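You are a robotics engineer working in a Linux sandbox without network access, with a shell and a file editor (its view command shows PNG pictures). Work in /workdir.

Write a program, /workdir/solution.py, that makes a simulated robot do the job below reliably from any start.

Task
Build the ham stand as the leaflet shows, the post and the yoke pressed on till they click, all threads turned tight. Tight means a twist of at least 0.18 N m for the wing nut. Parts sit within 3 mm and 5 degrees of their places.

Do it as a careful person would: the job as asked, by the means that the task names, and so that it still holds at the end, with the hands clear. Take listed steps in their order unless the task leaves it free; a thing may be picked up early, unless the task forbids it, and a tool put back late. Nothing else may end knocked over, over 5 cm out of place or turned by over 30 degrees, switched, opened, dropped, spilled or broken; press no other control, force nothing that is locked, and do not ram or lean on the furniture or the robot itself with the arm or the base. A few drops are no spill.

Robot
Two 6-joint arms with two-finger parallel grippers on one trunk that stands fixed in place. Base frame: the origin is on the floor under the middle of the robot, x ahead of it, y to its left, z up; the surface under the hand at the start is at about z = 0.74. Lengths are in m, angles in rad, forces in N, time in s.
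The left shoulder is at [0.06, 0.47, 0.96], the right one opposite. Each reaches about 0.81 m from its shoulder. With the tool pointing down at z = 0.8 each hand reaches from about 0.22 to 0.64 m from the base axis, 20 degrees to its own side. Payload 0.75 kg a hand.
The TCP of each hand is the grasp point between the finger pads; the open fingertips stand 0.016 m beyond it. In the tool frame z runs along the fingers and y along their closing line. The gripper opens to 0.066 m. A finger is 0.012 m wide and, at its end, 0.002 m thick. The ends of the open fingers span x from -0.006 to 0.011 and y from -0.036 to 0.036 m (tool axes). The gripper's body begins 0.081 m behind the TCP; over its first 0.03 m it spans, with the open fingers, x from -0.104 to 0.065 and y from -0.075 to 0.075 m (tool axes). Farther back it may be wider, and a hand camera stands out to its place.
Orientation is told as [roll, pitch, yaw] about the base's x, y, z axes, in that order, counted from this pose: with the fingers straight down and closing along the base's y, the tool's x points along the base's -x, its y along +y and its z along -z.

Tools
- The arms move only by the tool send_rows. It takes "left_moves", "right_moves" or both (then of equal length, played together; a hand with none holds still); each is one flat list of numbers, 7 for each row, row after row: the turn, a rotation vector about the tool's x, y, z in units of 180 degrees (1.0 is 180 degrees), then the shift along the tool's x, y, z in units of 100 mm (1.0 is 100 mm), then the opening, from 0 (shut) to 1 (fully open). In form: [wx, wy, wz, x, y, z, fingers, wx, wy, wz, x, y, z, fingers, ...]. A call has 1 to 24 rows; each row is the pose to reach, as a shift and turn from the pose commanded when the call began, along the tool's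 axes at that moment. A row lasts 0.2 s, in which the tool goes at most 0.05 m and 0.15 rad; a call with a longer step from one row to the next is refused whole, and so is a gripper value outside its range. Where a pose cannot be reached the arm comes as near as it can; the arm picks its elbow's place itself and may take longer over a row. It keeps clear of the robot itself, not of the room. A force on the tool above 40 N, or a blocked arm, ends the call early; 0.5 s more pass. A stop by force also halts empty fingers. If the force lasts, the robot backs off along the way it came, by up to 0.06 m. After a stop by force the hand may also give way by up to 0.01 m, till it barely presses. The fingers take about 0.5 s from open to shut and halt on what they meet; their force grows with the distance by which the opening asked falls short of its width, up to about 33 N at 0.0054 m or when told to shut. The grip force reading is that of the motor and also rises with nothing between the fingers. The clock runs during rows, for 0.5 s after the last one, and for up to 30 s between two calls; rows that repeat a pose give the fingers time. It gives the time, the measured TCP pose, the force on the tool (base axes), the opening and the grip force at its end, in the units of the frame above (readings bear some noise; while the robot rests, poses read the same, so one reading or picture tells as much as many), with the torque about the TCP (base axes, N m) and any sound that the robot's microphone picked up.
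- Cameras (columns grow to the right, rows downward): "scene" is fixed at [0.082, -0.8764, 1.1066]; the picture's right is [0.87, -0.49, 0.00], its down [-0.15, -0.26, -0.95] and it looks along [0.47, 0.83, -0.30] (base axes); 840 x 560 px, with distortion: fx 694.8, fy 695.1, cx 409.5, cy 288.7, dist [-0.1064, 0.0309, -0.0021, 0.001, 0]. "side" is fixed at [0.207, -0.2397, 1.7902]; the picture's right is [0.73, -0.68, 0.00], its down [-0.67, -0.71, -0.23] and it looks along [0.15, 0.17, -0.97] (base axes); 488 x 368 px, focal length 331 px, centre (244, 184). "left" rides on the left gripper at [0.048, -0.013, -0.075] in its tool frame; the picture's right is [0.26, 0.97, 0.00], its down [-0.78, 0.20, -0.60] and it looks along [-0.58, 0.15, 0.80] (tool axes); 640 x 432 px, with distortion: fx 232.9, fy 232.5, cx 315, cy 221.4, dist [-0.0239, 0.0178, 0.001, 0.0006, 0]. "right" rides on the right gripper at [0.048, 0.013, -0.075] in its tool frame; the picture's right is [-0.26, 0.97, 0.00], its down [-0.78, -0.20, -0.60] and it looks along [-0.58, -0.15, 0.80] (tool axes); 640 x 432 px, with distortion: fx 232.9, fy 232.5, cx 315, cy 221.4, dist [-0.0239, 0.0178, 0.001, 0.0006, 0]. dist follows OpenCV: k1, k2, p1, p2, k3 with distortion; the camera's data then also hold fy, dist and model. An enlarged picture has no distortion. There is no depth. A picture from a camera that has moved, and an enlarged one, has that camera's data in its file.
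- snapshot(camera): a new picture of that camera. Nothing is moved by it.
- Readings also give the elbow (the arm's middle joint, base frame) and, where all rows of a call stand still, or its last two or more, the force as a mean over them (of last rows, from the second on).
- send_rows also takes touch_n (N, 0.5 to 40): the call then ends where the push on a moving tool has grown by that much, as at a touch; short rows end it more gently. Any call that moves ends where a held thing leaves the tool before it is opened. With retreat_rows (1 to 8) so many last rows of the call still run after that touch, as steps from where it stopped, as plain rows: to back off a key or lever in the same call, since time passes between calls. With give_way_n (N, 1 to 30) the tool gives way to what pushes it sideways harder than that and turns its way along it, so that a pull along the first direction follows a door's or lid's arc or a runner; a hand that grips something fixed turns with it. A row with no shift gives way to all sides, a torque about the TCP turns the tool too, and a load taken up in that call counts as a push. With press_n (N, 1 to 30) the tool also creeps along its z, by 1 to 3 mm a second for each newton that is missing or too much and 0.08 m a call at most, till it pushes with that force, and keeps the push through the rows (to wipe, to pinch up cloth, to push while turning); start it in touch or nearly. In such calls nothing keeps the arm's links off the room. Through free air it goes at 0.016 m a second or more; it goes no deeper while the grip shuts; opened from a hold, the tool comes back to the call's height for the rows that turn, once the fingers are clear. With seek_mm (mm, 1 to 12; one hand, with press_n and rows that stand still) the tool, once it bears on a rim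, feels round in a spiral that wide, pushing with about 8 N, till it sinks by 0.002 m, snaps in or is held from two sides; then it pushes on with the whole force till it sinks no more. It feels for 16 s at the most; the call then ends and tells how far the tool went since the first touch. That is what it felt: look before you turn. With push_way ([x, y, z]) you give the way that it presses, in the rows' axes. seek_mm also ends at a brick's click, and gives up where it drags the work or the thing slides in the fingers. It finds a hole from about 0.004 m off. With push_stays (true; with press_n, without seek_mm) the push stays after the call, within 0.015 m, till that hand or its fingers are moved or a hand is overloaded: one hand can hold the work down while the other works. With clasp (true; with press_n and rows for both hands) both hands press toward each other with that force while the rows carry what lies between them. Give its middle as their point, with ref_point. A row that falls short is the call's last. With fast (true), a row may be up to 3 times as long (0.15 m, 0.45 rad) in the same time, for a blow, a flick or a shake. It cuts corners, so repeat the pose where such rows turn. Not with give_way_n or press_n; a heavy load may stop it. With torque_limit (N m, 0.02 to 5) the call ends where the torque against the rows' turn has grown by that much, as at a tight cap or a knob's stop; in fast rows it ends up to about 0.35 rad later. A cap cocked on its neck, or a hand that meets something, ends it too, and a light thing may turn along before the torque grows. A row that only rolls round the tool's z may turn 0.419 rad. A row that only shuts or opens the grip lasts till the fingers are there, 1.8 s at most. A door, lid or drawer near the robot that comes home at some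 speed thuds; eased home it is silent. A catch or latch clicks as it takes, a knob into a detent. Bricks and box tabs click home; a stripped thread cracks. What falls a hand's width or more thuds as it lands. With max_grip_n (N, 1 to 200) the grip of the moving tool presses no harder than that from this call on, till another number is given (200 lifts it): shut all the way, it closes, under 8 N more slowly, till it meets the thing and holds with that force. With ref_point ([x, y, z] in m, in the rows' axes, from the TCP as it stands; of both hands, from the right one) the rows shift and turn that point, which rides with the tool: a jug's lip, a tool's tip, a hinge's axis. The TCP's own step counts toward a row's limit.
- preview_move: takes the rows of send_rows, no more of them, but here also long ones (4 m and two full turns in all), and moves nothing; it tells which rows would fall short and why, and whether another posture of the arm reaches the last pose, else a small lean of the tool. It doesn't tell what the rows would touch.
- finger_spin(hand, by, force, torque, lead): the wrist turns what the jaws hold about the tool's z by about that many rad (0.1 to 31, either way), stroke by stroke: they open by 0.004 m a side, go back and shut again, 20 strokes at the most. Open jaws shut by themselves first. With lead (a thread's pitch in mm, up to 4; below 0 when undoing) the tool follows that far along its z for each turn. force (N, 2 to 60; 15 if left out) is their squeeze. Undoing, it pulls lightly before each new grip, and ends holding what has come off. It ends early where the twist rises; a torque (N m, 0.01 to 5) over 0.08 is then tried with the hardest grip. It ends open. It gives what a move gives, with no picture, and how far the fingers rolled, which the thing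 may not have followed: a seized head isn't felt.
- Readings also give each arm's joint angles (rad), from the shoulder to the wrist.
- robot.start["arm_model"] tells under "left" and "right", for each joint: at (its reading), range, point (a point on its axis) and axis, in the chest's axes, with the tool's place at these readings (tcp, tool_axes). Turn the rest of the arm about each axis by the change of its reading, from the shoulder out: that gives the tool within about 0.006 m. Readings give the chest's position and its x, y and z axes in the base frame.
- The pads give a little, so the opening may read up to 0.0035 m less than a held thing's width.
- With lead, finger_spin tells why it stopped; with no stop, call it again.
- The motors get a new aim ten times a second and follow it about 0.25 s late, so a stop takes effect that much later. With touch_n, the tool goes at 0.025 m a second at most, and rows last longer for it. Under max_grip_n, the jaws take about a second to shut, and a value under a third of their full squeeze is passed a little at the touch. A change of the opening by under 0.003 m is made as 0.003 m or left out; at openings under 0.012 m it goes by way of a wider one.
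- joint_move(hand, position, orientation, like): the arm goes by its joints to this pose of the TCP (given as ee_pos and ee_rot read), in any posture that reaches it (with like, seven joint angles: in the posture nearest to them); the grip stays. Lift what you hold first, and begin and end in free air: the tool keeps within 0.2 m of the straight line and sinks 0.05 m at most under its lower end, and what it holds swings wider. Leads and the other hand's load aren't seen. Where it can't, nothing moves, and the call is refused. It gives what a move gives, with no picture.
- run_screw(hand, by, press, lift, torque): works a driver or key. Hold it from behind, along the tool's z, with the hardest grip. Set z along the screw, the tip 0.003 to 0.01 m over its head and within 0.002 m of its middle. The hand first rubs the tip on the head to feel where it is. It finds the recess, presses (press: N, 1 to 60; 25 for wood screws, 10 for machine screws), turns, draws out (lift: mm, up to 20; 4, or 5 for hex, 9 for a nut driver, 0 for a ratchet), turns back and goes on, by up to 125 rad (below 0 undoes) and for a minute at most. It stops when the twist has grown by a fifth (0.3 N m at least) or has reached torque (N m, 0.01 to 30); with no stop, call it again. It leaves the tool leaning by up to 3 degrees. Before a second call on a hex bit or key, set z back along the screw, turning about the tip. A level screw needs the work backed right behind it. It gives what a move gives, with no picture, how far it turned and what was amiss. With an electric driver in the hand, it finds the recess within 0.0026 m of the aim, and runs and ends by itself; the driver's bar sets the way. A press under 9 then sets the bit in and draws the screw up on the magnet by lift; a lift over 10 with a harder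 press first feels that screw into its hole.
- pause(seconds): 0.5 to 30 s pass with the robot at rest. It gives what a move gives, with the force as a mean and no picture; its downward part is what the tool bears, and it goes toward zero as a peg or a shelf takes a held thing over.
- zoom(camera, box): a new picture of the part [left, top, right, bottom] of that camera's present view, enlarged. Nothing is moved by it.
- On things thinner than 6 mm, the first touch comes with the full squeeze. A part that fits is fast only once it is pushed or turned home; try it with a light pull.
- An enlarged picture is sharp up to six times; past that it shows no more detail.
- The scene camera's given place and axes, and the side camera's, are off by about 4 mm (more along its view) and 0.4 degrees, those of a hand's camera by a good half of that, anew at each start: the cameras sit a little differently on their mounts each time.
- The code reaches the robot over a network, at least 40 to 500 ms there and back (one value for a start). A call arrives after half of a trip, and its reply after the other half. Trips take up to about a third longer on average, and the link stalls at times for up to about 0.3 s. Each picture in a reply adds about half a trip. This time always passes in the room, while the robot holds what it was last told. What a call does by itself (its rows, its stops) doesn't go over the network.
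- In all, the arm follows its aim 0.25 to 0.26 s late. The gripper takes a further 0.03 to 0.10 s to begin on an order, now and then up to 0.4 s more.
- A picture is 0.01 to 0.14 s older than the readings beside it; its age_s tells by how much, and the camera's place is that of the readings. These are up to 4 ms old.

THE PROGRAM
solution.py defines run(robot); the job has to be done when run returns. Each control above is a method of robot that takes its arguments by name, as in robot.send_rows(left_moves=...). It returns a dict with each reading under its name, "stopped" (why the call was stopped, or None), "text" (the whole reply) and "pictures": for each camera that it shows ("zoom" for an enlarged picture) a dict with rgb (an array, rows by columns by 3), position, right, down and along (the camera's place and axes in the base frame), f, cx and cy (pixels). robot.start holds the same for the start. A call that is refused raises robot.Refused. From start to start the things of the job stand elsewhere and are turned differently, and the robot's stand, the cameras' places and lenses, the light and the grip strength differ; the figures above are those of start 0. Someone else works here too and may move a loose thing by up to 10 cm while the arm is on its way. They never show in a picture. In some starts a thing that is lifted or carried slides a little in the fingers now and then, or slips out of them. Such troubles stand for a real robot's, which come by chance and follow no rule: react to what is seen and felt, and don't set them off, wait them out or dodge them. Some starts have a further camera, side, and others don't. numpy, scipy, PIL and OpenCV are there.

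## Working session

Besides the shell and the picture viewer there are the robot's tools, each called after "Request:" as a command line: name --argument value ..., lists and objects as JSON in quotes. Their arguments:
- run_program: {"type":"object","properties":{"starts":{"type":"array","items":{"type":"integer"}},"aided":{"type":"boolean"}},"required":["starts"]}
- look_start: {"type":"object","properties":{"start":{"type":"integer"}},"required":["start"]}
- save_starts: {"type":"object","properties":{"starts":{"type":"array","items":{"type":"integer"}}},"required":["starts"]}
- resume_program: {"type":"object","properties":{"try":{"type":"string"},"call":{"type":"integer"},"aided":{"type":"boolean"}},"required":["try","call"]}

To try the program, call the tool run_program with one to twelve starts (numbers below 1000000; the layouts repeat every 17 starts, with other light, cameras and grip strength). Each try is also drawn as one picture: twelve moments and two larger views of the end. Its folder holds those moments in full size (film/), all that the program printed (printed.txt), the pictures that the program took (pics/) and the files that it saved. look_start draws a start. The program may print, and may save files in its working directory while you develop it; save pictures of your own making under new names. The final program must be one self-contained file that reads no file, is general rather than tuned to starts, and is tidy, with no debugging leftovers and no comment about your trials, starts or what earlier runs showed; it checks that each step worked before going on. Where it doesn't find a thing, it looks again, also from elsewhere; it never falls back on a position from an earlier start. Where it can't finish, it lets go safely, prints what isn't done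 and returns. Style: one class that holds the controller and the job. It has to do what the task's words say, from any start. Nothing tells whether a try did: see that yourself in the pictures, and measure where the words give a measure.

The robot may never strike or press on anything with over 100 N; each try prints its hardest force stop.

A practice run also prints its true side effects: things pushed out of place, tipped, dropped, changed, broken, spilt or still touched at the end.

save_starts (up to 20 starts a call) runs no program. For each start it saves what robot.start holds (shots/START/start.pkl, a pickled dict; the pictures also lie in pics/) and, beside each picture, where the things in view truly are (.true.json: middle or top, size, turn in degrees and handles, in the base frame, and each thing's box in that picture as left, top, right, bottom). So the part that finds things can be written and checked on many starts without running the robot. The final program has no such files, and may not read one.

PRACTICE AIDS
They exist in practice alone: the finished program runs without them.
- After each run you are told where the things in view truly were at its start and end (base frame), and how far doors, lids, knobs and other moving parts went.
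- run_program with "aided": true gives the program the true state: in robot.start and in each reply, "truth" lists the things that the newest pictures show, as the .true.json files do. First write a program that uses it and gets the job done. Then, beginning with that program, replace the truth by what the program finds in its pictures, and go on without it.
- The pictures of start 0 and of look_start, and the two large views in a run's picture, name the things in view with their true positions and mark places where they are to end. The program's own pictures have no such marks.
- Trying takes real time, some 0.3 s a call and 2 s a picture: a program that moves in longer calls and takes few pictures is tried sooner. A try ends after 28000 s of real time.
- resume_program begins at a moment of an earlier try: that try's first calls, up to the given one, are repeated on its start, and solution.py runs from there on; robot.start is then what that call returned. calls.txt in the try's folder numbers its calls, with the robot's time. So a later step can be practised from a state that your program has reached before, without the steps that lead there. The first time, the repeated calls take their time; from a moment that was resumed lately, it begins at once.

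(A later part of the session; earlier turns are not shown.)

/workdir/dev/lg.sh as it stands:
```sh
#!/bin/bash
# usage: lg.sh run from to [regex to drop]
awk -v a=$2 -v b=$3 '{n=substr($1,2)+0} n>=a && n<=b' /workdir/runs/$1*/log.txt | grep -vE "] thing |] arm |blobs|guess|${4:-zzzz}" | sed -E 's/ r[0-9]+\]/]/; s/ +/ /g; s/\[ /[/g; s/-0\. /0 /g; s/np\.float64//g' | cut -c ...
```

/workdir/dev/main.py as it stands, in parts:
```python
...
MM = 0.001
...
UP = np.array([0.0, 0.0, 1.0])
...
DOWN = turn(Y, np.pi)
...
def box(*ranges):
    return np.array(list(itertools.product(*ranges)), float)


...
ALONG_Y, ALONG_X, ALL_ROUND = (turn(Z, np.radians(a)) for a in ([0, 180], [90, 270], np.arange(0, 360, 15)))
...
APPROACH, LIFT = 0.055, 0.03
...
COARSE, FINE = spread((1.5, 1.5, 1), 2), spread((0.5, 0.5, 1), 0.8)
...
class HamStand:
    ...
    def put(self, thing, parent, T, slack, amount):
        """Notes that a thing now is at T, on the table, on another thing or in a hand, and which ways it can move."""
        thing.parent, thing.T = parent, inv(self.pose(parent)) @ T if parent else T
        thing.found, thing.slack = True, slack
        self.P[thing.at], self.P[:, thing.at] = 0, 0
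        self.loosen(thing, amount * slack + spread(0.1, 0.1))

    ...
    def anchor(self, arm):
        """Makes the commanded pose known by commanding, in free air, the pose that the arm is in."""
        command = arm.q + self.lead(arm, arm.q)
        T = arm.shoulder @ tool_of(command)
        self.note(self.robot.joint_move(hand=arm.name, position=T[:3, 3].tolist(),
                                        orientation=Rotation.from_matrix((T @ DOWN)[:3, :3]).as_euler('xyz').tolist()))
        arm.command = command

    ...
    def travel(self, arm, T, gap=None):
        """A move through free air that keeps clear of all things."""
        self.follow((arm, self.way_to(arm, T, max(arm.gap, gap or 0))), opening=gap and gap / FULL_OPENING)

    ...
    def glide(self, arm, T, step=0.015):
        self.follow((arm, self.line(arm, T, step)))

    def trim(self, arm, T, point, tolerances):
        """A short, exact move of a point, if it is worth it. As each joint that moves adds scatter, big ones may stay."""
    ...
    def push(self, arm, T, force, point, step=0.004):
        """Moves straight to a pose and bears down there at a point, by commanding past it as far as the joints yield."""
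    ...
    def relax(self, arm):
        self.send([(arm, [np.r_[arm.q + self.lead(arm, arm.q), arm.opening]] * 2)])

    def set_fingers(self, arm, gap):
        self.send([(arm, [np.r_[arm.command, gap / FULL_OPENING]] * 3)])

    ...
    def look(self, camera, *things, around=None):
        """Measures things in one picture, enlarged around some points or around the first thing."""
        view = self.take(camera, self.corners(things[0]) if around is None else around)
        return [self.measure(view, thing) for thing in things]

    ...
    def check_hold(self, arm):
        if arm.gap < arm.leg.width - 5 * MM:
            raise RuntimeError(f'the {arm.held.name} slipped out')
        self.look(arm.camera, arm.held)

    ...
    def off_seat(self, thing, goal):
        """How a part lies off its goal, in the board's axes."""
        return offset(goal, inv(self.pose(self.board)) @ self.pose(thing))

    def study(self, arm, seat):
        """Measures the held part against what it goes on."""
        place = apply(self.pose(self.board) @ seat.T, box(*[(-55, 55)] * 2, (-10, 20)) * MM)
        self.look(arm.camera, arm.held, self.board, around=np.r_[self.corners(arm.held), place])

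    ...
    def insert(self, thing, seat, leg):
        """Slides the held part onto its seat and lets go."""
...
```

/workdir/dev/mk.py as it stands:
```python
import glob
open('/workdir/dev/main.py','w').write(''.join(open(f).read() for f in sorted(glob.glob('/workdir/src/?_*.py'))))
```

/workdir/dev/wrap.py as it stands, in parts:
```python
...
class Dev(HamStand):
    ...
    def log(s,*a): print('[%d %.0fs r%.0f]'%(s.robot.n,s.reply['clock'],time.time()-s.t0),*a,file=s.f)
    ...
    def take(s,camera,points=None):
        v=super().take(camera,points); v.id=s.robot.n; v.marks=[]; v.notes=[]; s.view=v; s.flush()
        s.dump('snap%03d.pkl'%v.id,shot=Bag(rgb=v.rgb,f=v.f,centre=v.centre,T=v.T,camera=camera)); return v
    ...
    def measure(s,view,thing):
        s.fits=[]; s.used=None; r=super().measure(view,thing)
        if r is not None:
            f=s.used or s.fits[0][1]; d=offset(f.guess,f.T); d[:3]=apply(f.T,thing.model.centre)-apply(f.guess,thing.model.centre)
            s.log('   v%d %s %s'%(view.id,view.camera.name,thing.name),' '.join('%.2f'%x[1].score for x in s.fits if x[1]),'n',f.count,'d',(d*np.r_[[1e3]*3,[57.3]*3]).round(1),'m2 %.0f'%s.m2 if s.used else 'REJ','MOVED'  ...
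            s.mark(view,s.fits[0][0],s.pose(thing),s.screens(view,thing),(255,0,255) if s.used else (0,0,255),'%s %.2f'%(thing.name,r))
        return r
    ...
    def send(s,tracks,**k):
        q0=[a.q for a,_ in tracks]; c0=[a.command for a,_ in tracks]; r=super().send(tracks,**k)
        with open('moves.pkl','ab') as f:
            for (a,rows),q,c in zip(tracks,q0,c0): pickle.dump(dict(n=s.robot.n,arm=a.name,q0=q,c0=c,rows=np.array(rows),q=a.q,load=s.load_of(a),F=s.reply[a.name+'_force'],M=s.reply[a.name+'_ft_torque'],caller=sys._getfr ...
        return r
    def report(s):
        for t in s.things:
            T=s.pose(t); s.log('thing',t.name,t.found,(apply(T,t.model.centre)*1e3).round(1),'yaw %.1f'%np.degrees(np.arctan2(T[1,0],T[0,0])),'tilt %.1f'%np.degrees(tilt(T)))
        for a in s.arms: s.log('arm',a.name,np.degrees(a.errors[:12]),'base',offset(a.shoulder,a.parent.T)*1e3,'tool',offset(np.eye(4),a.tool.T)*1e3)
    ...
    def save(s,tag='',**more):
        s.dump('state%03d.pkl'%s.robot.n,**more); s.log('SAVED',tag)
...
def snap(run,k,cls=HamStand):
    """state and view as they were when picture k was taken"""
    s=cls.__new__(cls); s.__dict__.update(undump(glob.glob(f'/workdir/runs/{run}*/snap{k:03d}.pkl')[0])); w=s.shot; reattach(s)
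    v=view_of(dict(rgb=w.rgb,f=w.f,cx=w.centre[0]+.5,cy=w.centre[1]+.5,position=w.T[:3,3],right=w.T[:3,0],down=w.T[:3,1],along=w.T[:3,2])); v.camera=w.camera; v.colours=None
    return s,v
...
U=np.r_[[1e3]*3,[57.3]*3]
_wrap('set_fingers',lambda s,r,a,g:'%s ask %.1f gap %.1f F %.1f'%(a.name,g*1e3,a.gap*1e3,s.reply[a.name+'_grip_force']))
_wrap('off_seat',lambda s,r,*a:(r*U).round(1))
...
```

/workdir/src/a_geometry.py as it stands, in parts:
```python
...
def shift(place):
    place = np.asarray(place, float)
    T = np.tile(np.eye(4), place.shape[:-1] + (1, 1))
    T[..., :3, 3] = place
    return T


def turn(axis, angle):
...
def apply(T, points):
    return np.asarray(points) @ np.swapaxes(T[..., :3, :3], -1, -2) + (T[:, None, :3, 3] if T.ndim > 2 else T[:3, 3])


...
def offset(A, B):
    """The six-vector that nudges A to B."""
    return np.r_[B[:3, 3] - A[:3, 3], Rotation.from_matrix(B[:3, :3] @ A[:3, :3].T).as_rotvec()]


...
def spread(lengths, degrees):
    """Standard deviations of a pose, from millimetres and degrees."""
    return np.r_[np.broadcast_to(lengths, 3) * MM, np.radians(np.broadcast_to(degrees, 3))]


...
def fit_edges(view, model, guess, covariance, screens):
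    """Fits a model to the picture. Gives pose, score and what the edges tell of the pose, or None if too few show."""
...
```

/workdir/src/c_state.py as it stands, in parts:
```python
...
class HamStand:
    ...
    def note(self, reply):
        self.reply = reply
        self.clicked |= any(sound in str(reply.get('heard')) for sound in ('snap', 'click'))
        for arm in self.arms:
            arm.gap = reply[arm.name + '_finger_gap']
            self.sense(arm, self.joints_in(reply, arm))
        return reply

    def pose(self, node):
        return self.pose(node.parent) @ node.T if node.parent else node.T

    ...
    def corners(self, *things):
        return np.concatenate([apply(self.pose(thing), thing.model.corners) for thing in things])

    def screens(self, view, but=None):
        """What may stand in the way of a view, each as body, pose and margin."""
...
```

View /workdir/pics/a.png

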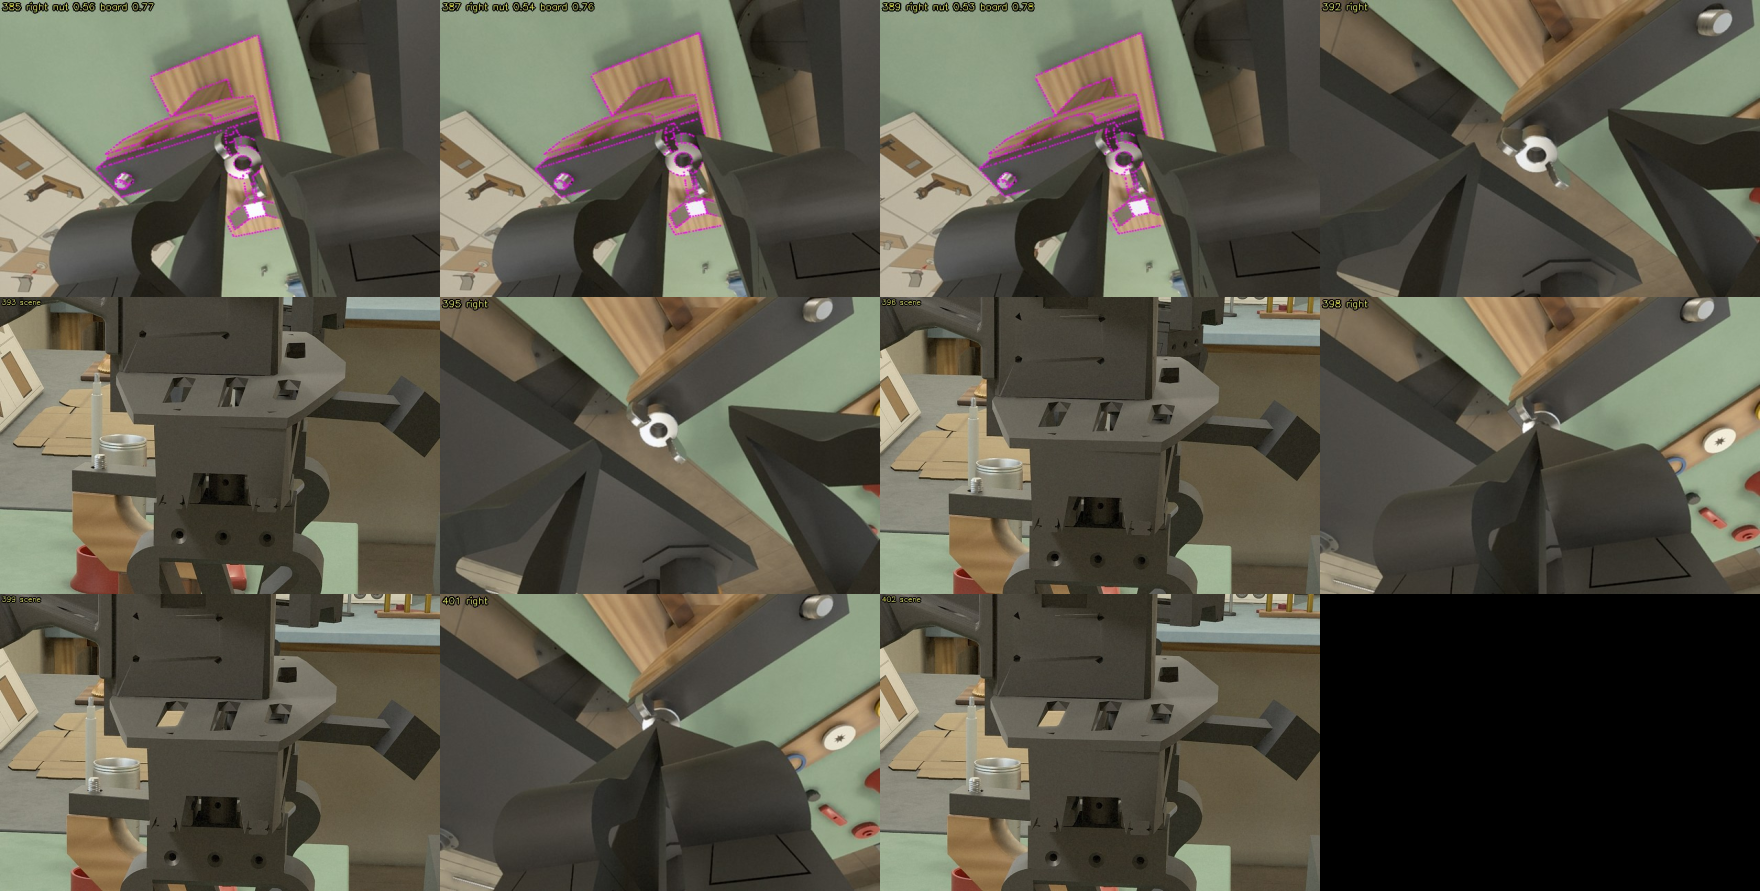

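```bash
cd /workdir; cat > solution.py <<'E'
import sys; sys.path.insert(0,'/workdir/dev')
from wrap import *
def run(robot):
    s=Dev(robot,'023_start22',376)
    try:
        nut,seat,leg=s.args; arm=leg.arm; goal=inv(s.pose(s.board))@leg.goal
        over=lambda h:s.pose(s.board)@shift(h*UP)@goal@inv(nut.T)
        def move_to(h):
            T=over(seat.depth+h); return s.trim(arm,T,apply(T@nut.T,[0,0,0]),FINE)
        s.travel(arm,over(seat.depth+LIFT)); s.check_hold(arm); s.measure(s.take(arm.camera),s.board); s.study(arm,seat)
        s.glide(arm,over(seat.depth+.006),.008)
        for _ in range(3):
            s.study(arm,seat)
            if not move_to(.002): break
        move_to(-.004); s.study(arm,seat); s.off_seat(nut,goal)
        s.push(arm,over(seat.depth-.002),3,s.pose(nut)[:3,3]); s.study(arm,seat); s.off_seat(nut,goal)
        def roll(q6,**k):
            c=np.r_[arm.command[:5],q6]; r=s.send([(arm,[np.r_[c,arm.opening]]*2)],**k)
            s.log('roll to %.2f q6 %.3f'%(q6,arm.q[5]),r,'M',s.reply[arm.name+'_ft_torque'],'F',s.reply[arm.name+'_force'],'gap %.1f'%(arm.gap*1e3)); return r
        hold=shift((0,0,.004))@DOWN@shift((-.0005,0,-.0175))
        for k in range(15):
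            T0=s.pose(nut); q0=arm.q[5]
            r=roll(np.pi/2,torque_limit=.25)
            if r:
                for _ in range(2):
                    s.note(s.robot.pause(seconds=.5)); s.log('pause',arm.q[5],s.reply[arm.name+'_ft_torque'])
                s.take(arm.camera,s.corners(nut))
                for _ in range(14):
                    s.note(s.robot.send_rows(right_moves=[0,0,.03/np.pi,0,0,0,0]*2)); s.log('step',arm.q[5],s.reply[arm.name+'_ft_torque'],s.reply[arm.name+'_force'])
                    if abs(s.reply[arm.name+'_ft_torque'][2])>.6: break
                s.take(arm.camera,s.corners(nut))
                s.note(s.robot.send_rows(right_moves=[0,0,0,0,0,0,1]*4)); s.anchor(arm); s.take(arm.camera,s.corners(nut)); break
            if k==0:
                s.study(arm,seat); s.off_seat(nut,goal); T=s.pose(nut); arm.held=None
            else: T=T0@turn(Z,q0-arm.q[5])@shift((0,0,-1.25e-3*(arm.q[5]-q0)/2/np.pi))
            s.put(nut,s.board,T,spread((.3,.3,.4),(.3,.3,4)),1)
            s.relax(arm); s.set_fingers(arm,.056); roll(-np.pi/2)
            s.look(arm.camera,s.board,nut,around=apply(s.pose(nut),box(*[(-50,50)]*3)*MM)); s.off_seat(nut,goal)
            T=min((s.pose(nut)@S@hold for S in ALONG_Y),key=lambda T:norm(offset(T,s.pose(arm.tool))[3:]))
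            s.trim(arm,T,T[:3,3],COARSE); s.set_fingers(arm,0)
    except Exception: traceback.print_exc(file=sys.stdout)
    s.report(); s.save()
E
```

```text
(no output)
```

Request:
resume_program --try "023_start22" --call 376

```text
start 22: the program ran to its end; ended at 868 s after 112 calls; force stops 0; side effects: none; picture: runs/025_start22/film.png
truly, at the start (base frame, m): ham stand board middle [0.56, 0.042, 0.764], turned -85.0 degrees; glide ring middle [0.528, 0.321, 0.744], turned -22.0 degrees; swivel cradle middle [0.395, 0.358, 0.76], turned 127.0 degrees; wooden brace middle [0.354, 0.044, 0.749], turned -117.0 degrees; clamp bar middle [0.386, -0.29, 0.747], turned -69.0 degrees; wooden post middle [0.355, -0.132, 0.754], turned -86.0 degrees; hoof yoke middle [0.589, -0.273, 0.756], turned -103.0 degrees; wing nut middle [0.336, 0.26, 0.751], turned 162.0 degrees; wing nut middle [0.535, 0.406, 0.751], turned -141.0 degrees; folded blue t-shirt middle [0.4, 0.575, 0.771], turned -89.0 degrees
truly, at the end (base frame, m): ham stand board middle [0.411, 0.018, 0.764], turned -101.0 degrees; glide ring middle [0.428, 0.106, 0.772], turned -124.0 degrees; swivel cradle middle [0.428, 0.107, 0.797], turned -101.0 degrees; wooden brace middle [0.393, -0.077, 0.798], turned -101.0 degrees; clamp bar middle [0.385, -0.119, 0.965], turned -101.0 degrees; wooden post middle [0.384, -0.119, 0.836], turned 80.0 degrees; hoof yoke middle [0.384, -0.119, 0.944], turned -101.0 degrees; wing nut middle [0.343, -0.111, 0.984], turned -90.0 degrees; wing nut middle [0.535, 0.406, 0.751], turned -141.0 degrees; folded blue t-shirt middle [0.4, 0.575, 0.771], turned -89.0 degrees; folded white t-shirt middle [0.41, 0.579, 0.75], turned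 -91.0 degrees; sealing ring middle [0.375, -0.44, 0.76], turned 90.0 degrees; star disc middle [0.46, -0.44, 0.761], turned 90.0 degrees; disc board middle [0.46, -0.44, 0.749], turned -90.0 degrees
```

```bash
cd /workdir; cat runs/025*/printed.txt; dev/lg.sh 025 386 999 "follow|set_fingers|doubt| board |roll to -" 200
```

```text
[386 679s] trim [-0.5 -0.6 -6.9 -0.3 -0.1 0 ] -> [0 0. -2.7 -0.5 0 -0.1] [0. -4. 20. 0. -19. 0.]
[387 679s] v387 right nut 0.41 0.64 n 143 d [-0.1 -0.8 0.2 0.3 1.2 0 ] m2 0 MOVED
[387 679s] off_seat [0.6 -0.2 7.3 -1.3 0.5 0.1]
[388 682s] push 3 N: left [-0.3 0. 1.2 0.2 0.3 0.2] F [3.2, 2.8, 13.4]
[389 682s] v389 right nut 0.61 0.60 n 148 d [0 -0.1 0.1 0.3 0 -0.1] m2 0 
[389 682s] off_seat [0.3 -0.2 7.4 -0.3 0.4 0.1]
[390 685s] roll to 1.57 q6 1.560 None M [-0.17, 0.08, 0.15] F [1.5, -0.2, 10.9] gap 17.4
[391 685s] v391 right nut 0.47 0.55 n 144 d [0.4 0. 0.1 0.6 0.4 1.7] m2 0 MOVED
[391 685s] off_seat [0.2 0.6 7. 0 3.5 -110.3]
[395 692s] v395 right nut 0.65 0.97 n 149 d [-0.2 0.3 0. -1.3 0.8 17.7] m2 2 MOVED
[395 692s] off_seat [0. 0.2 7. 0.4 1.8 -92.7]
[396 695s] trim [-0.3 0.4 1.4 0.8 0.5 22.2] -> [-0.6 0.2 -0.2 1.3 0.5 2.6] [0. 0. -5. 0. 2. -343.]
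[398 701s] roll to 1.57 q6 1.559 None M [-0.11, -0.07, 0.17] F [0.5, 0.6, 0.4] gap 18.6
[402 706s] v402 right nut 0.95 n 141 d [0. 0. 0.2 -0.1 0.1 3.1] m2 1 
[402 706s] off_seat [0 0.2 6.4 1.7 -0.1 71.7]
[403 709s] trim [0.3 -0.7 -1. 1.2 0.6 6.6] -> [0.4 0.9 0.8 1.2 -0.2 0.8] [-7. 0. 6. 12. 0. -108.]
[405 714s] roll to 1.57 q6 1.560 None M [-0.02, 0.06, 0.15] F [-3.6, -4.6, 0.8] gap 18.8
[409 721s] v409 right nut 0.95 n 137 d [0 0.1 0. -0.1 0.1 0.3] m2 1 
[409 721s] off_seat [0 0.2 5.8 0.1 1.7 -113.3]
[409 721s] trim [0.4 -0.2 0.2 0.9 -0.2 2. ] -> ok
[411 727s] roll to 1.57 q6 1.560 None M [-0.3, 0.17, 0.16] F [3.4, 4.2, 1.9] gap 18.8
[415 733s] v415 right nut 0.93 n 139 d [-0.2 -0.1 0.1 -0.1 0.1 0.7] m2 1 
[415 733s] off_seat [0. 0.1 5.2 1.4 -0.2 68.1]
[416 736s] trim [0.2 -0.6 -0.4 0.7 -0.1 3.5] -> [0.4 -0.3 -0.4 0.9 -0.1 0.2] [0. 0. 0. 0. 2. -57.]
[418 742s] roll to 1.57 q6 1.560 None M [-0.12, 0.15, 0.17] F [1.4, 1.5, 0.2] gap 18.8
[422 748s] v422 right nut 0.92 n 133 d [0.2 0.1 -0.1 -0.1 0.1 0.8] m2 0 
[422 748s] off_seat [0 0.2 4.5 0.2 1.5 -113.4]
[422 748s] trim [0.5 -0.3 -0.7 0.9 -0.1 1.8] -> ok
[424 755s] roll to 1.57 q6 1.562 None M [-0.17, -0.08, 0.16] F [-0.7, -1.5, -0.5] gap 18.8
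[428 761s] v428 right nut 0.91 n 130 d [-0.2 0.1 0.2 0 0. 0.6] m2 0 
[428 761s] off_seat [-0.1 0.1 4. 1.3 -0.2 67.8]
[429 764s] trim [-0.3 -0.3 -1.2 0.9 0.1 3.3] -> [0.6 -0.8 0 0.8 -0.2 0.4] [0. 0. 4. 5. -4. -52.]
[431 769s] roll to 1.57 q6 1.559 None M [0.0, 0.09, 0.15] F [-3.1, -4.5, -0.2] gap 18.8
[435 776s] v435 right nut 0.95 n 138 d [0.1 0 -0.1 0 0.1 0.5] m2 0 
[435 776s] off_seat [-0.1 0.1 3.4 0.2 1.4 -113.5]
[435 776s] trim [0.4 -0.3 -0.6 1. 0 1.9] -> ok
[437 782s] roll to 1.57 q6 1.566 None M [0.04, 0.11, 0.14] F [-3.7, -3.8, -0.8] gap 18.8
[441 788s] v441 right nut 0.91 n 135 d [-0.1 0.1 0. 0 0.1 0.5] m2 0 
[441 788s] off_seat [-0.1 0.1 2.7 1.2 -0.2 67.4]
[442 791s] trim [0.1 -0.4 -0.8 0.9 0.1 2.8] -> [-1.1 0 -0.8 1.1 0.4 0.4] [0. 0. 0. -6. -2. -41.]
[444 795s] roll to 1.57 q6 1.559 None M [-0.2, 0.19, 0.17] F [-0.7, -1.0, 0.2] gap 18.8
[448 802s] v448 right nut 0.92 n 133 d [-0.2 0 0.1 -0.1 0. 0.7] m2 0 
[448 802s] off_seat [-0.1 0. 2.1 0.2 1.3 -113.3]
[449 805s] trim [1.3 -1.3 -1.3 0.9 0. 2.3] -> [-1.2 -0.6 -1.3 0.5 0. 0.4] [-7. 0. 0. 4. -5. -40.]
[451 809s] roll to 1.57 q6 1.566 None M [-0.22, 0.2, 0.17] F [4.8, 4.4, 3.0] gap 18.8
[455 815s] v455 right nut 0.90 n 137 d [0.1 0.1 0 -0.1 0.1 0.3] m2 0 
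[455 815s] off_seat [-0.1 0. 1.5 1. -0.2 65.7]
[456 818s] trim [-0.5 -0.8 -1.6 0.4 0 1.4] -> [0.6 0.6 2.6 0.7 -0.2 0.1] [0. 0. 14. 0. -7. -23.]
[458 822s] roll to 1.57 q6 1.564 None M [0.13, 0.02, 0.17] F [-5.9, -8.6, -3.4] gap 18.8
[462 829s] v462 right nut 0.91 n 139 d [-0.2 0 0.1 -0.1 0. 0.2] m2 0 
[462 829s] off_seat [-0.1 -0.1 0.9 0.3 1.1 -114.6]
[463 832s] trim [0.4 -0.4 1.9 0.5 -0.3 1.1] -> [-1. -0.7 -1.4 0.5 0.1 0.1] [0. 0. -11. -5. 7. -18.]
[465 836s] roll to 1.57 q6 1.560 None M [-0.25, 0.23, 0.18] F [3.4, 4.0, 3.5] gap 18.8
[469 843s] v469 right nut 0.90 n 141 d [0 0 0 0 0.1 0.3] m2 0 
[469 843s] off_seat [-0.1 -0.1 0.3 0.9 -0.3 65.8]
[470 846s] trim [-0.2 -0.7 -1.9 0.4 0 1.6] -> [-1.1 -0.5 -1.3 0.5 0.2 0.2] [0. 0. 2. -4. -4. -23.]
[472 848s] !! send_rows stopped in row 5 (right hand): the torque grew by the amount asked; the commanded pose is now the measured one {'stopped in row 5 (right hand)': 'the torque grew by the amount 
[472 851s] roll to 1.57 q6 -0.276 stopped in row 5 (right hand): the torque grew by the amount asked; the commanded pose is now the measured one M [-0.15, 0.07, -0.2] F [-0.8, 0.8, 1.1] gap 17.7
[473 852s] pause -0.278 [-0.1, 0.06, -0.22]
[474 853s] pause -0.279 [-0.08, 0.06, -0.14]
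[476 855s] step -0.276 [0.1, 0.01, 0.38] [-3.7, -5.6, 0.2]
[477 856s] step -0.244 [0.13, -0.01, 0.44] [-1.6, -3.9, 0.4]
[478 857s] step -0.216 [0.09, 0.02, 0.5] [-1.5, -3.1, 0.1]
[479 858s] step -0.187 [0.13, 0.01, 0.52] [-3.6, -7.3, 0.6]
[480 859s] step -0.161 [-0.06, -0.11, 0.51] [-2.4, -3.9, 0.0]
[481 860s] step -0.131 [0.03, -0.1, 0.49] [2.1, 2.3, 2.6]
[482 862s] step -0.099 [-0.12, 0.27, 0.57] [6.3, 6.5, 6.2]
[483 863s] step -0.072 [0.13, 0.07, 0.57] [-2.9, -7.7, -0.2]
[484 864s] step -0.042 [-0.21, 0.07, 0.66] [-2.5, -4.8, -0.4]
[488 867s] SAVED 
```

```bash
cd /workdir; awk '{n=substr($1,2)+0} n>=409 && n<=424' runs/025*/log.txt | cut -c1-90; echo; for r in 022_start22 022_start17; do grep -E "\] (>|SAVED)" runs/$r/log.txt | cut -c1-48; echo; done; nproc; uptime; python3 - <<'E'
import sys; sys.path.insert(0,'/workdir/dev')
from wrap import *
for k in (469,475,485,488):
    s,v=snap('025',k); n=[t for t in s.things if t.name=='nut' and t.parent is s.board][0]; T=s.pose(n); best=None
    for y in range(0,180,15):
        f=fit_edges(v,n.model,T@turn(Z,-np.radians(y)),np.diag(spread(1,(1,1,8))**2),s.screens(v,n))
        if f and(best is None or f.score>best.score): best=f
    print(k,s.arms[1].q[5].round(3),'%.2f'%best.score,np.degrees(np.arctan2(best.T[1,0],best.T[0,0]))%180)
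E
```

```text
[409 721s r141]    v409 right board 0.67 0.72 n 652 d [ 0.7 -0.   0.3  0.1 -0.1 -0. ] m2 1
[409 721s r141]    v409 right nut 0.95 n 137 d [-0.   0.1  0.  -0.1  0.1  0.3] m2 1 
[409 721s r141]    off_seat [  -0.     0.2    5.8    0.1    1.7 -113.3]
[409 721s r141]    trim [ 0.4 -0.2  0.2  0.9 -0.2  2. ] -> ok
[410 724s r144]    set_fingers right ask 0.0 gap 18.8 F 30.9
[411 727s r156] roll to 1.57 q6 1.560 None M [-0.3, 0.17, 0.16] F [3.4, 4.2, 1.9] gap 18.8
[413 730s r165]    set_fingers right ask 56.0 gap 55.7 F 0.0
[414 733s r167] roll to -1.57 q6 -1.566 None M [-0.17, 0.03, -0.13] F [1.7, 3.4, 0.4] gap 
[415 733s r169]    v415 right board 0.65 0.72 n 621 d [ 0.1 -0.4  0.   0.   0.  -0. ] m2 1
[415 733s r169]    v415 right nut 0.93 n 139 d [-0.2 -0.1  0.1 -0.1  0.1  0.7] m2 1 
[415 733s r169]    off_seat [ 0.   0.1  5.2  1.4 -0.2 68.1]
[416 736s r172]   follow right miss [ 0.   0.   0.   2.1  0.7 -3.3] mm [-0.4  0.1 -0. ] F 
[416 736s r172]    trim [ 0.2 -0.6 -0.4  0.7 -0.1  3.5] -> [ 0.4 -0.3 -0.4  0.9 -0.1  0.2]
[417 738s r176]    set_fingers right ask 0.0 gap 18.8 F 33.0
[418 742s r188] roll to 1.57 q6 1.560 None M [-0.12, 0.15, 0.17] F [1.4, 1.5, 0.2] gap 18.
[420 746s r198]    set_fingers right ask 56.0 gap 55.7 F 0.1
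[421 748s r200] roll to -1.57 q6 -1.569 None M [0.07, -0.06, -0.12] F [-3.2, -2.8, -2.9] g
[422 748s r202]    v422 right board 0.65 0.72 n 648 d [-0.2 -1.1 -0.8 -0.1  0.1 -0. ] m2 1
[422 748s r202]    v422 right nut 0.92 n 133 d [ 0.2  0.1 -0.1 -0.1  0.1  0.8] m2 0 
[422 748s r202]    off_seat [  -0.     0.2    4.5    0.2    1.5 -113.4]
[422 748s r202]    trim [ 0.5 -0.3 -0.7  0.9 -0.1  1.8] -> ok
[423 751s r207]    set_fingers right ask 0.0 gap 18.8 F 33.6
[424 755s r223] roll to 1.57 q6 1.562 None M [-0.17, -0.08, 0.16] F [-0.7, -1.5, -0.5] gap

[37 55s r74] SAVED 
[37 55s r79] > pick post right g60 legs 1 last 1
[46 75s r100] > set_down post
[55 91s r123] > pick brace left g52 legs 1 last 
[66 116s r150] > set_down brace
[76 135s r176] > slide [ 0.57 -0.1   0.77] -> [ 
[102 186s r243] > pick ring left g5 legs 1 last 
[113 213s r273] > insert ring lean 0
[131 240s r316] > pick cradle left g5 legs 1 las
[140 254s r331] > insert cradle lean 0
[159 282s r383] > pick post right g56 legs 1 las
[170 304s r409] > insert post lean 60
[192 339s r481] > pick brace left g52 legs 3 las
[203 361s r503] > set_down brace
[212 377s r526] > pick brace left g47 legs 2 las
[221 393s r545] > set_down brace
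[231 412s r574] > pick brace left g78 legs 1 las
[243 433s r597] > insert brace lean 30
[275 484s r709] > pick yoke right g26 legs 1 las
[288 510s r739] > insert yoke lean 60
[313 548s r833] > pick bar right g15 legs 1 last
[323 566s r853] > insert bar lean 0
[358 621s r968] > pick bar right g15 legs 1 last
[358 621s r968] > insert bar lean 15
[376 646s r1006] SAVED 

[36 54s r73] SAVED 
[36 54s r76] > pick post right g5 legs 1 last 1 
[45 74s r98] > set_down post
[54 90s r121] > slide [ 0.57 -0.19  0.77] -> [ 0
[82 142s r188] > pick ring left g8 legs 1 last 1
[92 165s r212] > insert ring lean 30
[111 195s r262] > pick cradle left g9 legs 1 las
[121 213s r284] > insert cradle lean 40
[140 244s r334] > pick post right g59 legs 1 las
[155 276s r371] > insert post lean 75
[177 312s r445] > pick brace right g8 legs 2 las
[187 332s r467] > set_down brace
[197 353s r501] > pick brace right g85 legs 1 la
[328 638s r846] SAVED 

2
 15:13:20 up  5:53,  0 users,  load average: 0.00, 0.00, 0.00
469 -1.562 0.93 144.6090569017693
475 -0.279 0.96 93.70787683769457
485 -0.042 0.86 89.96349627548294
488 -0.021 0.88 90.16646717206372
```

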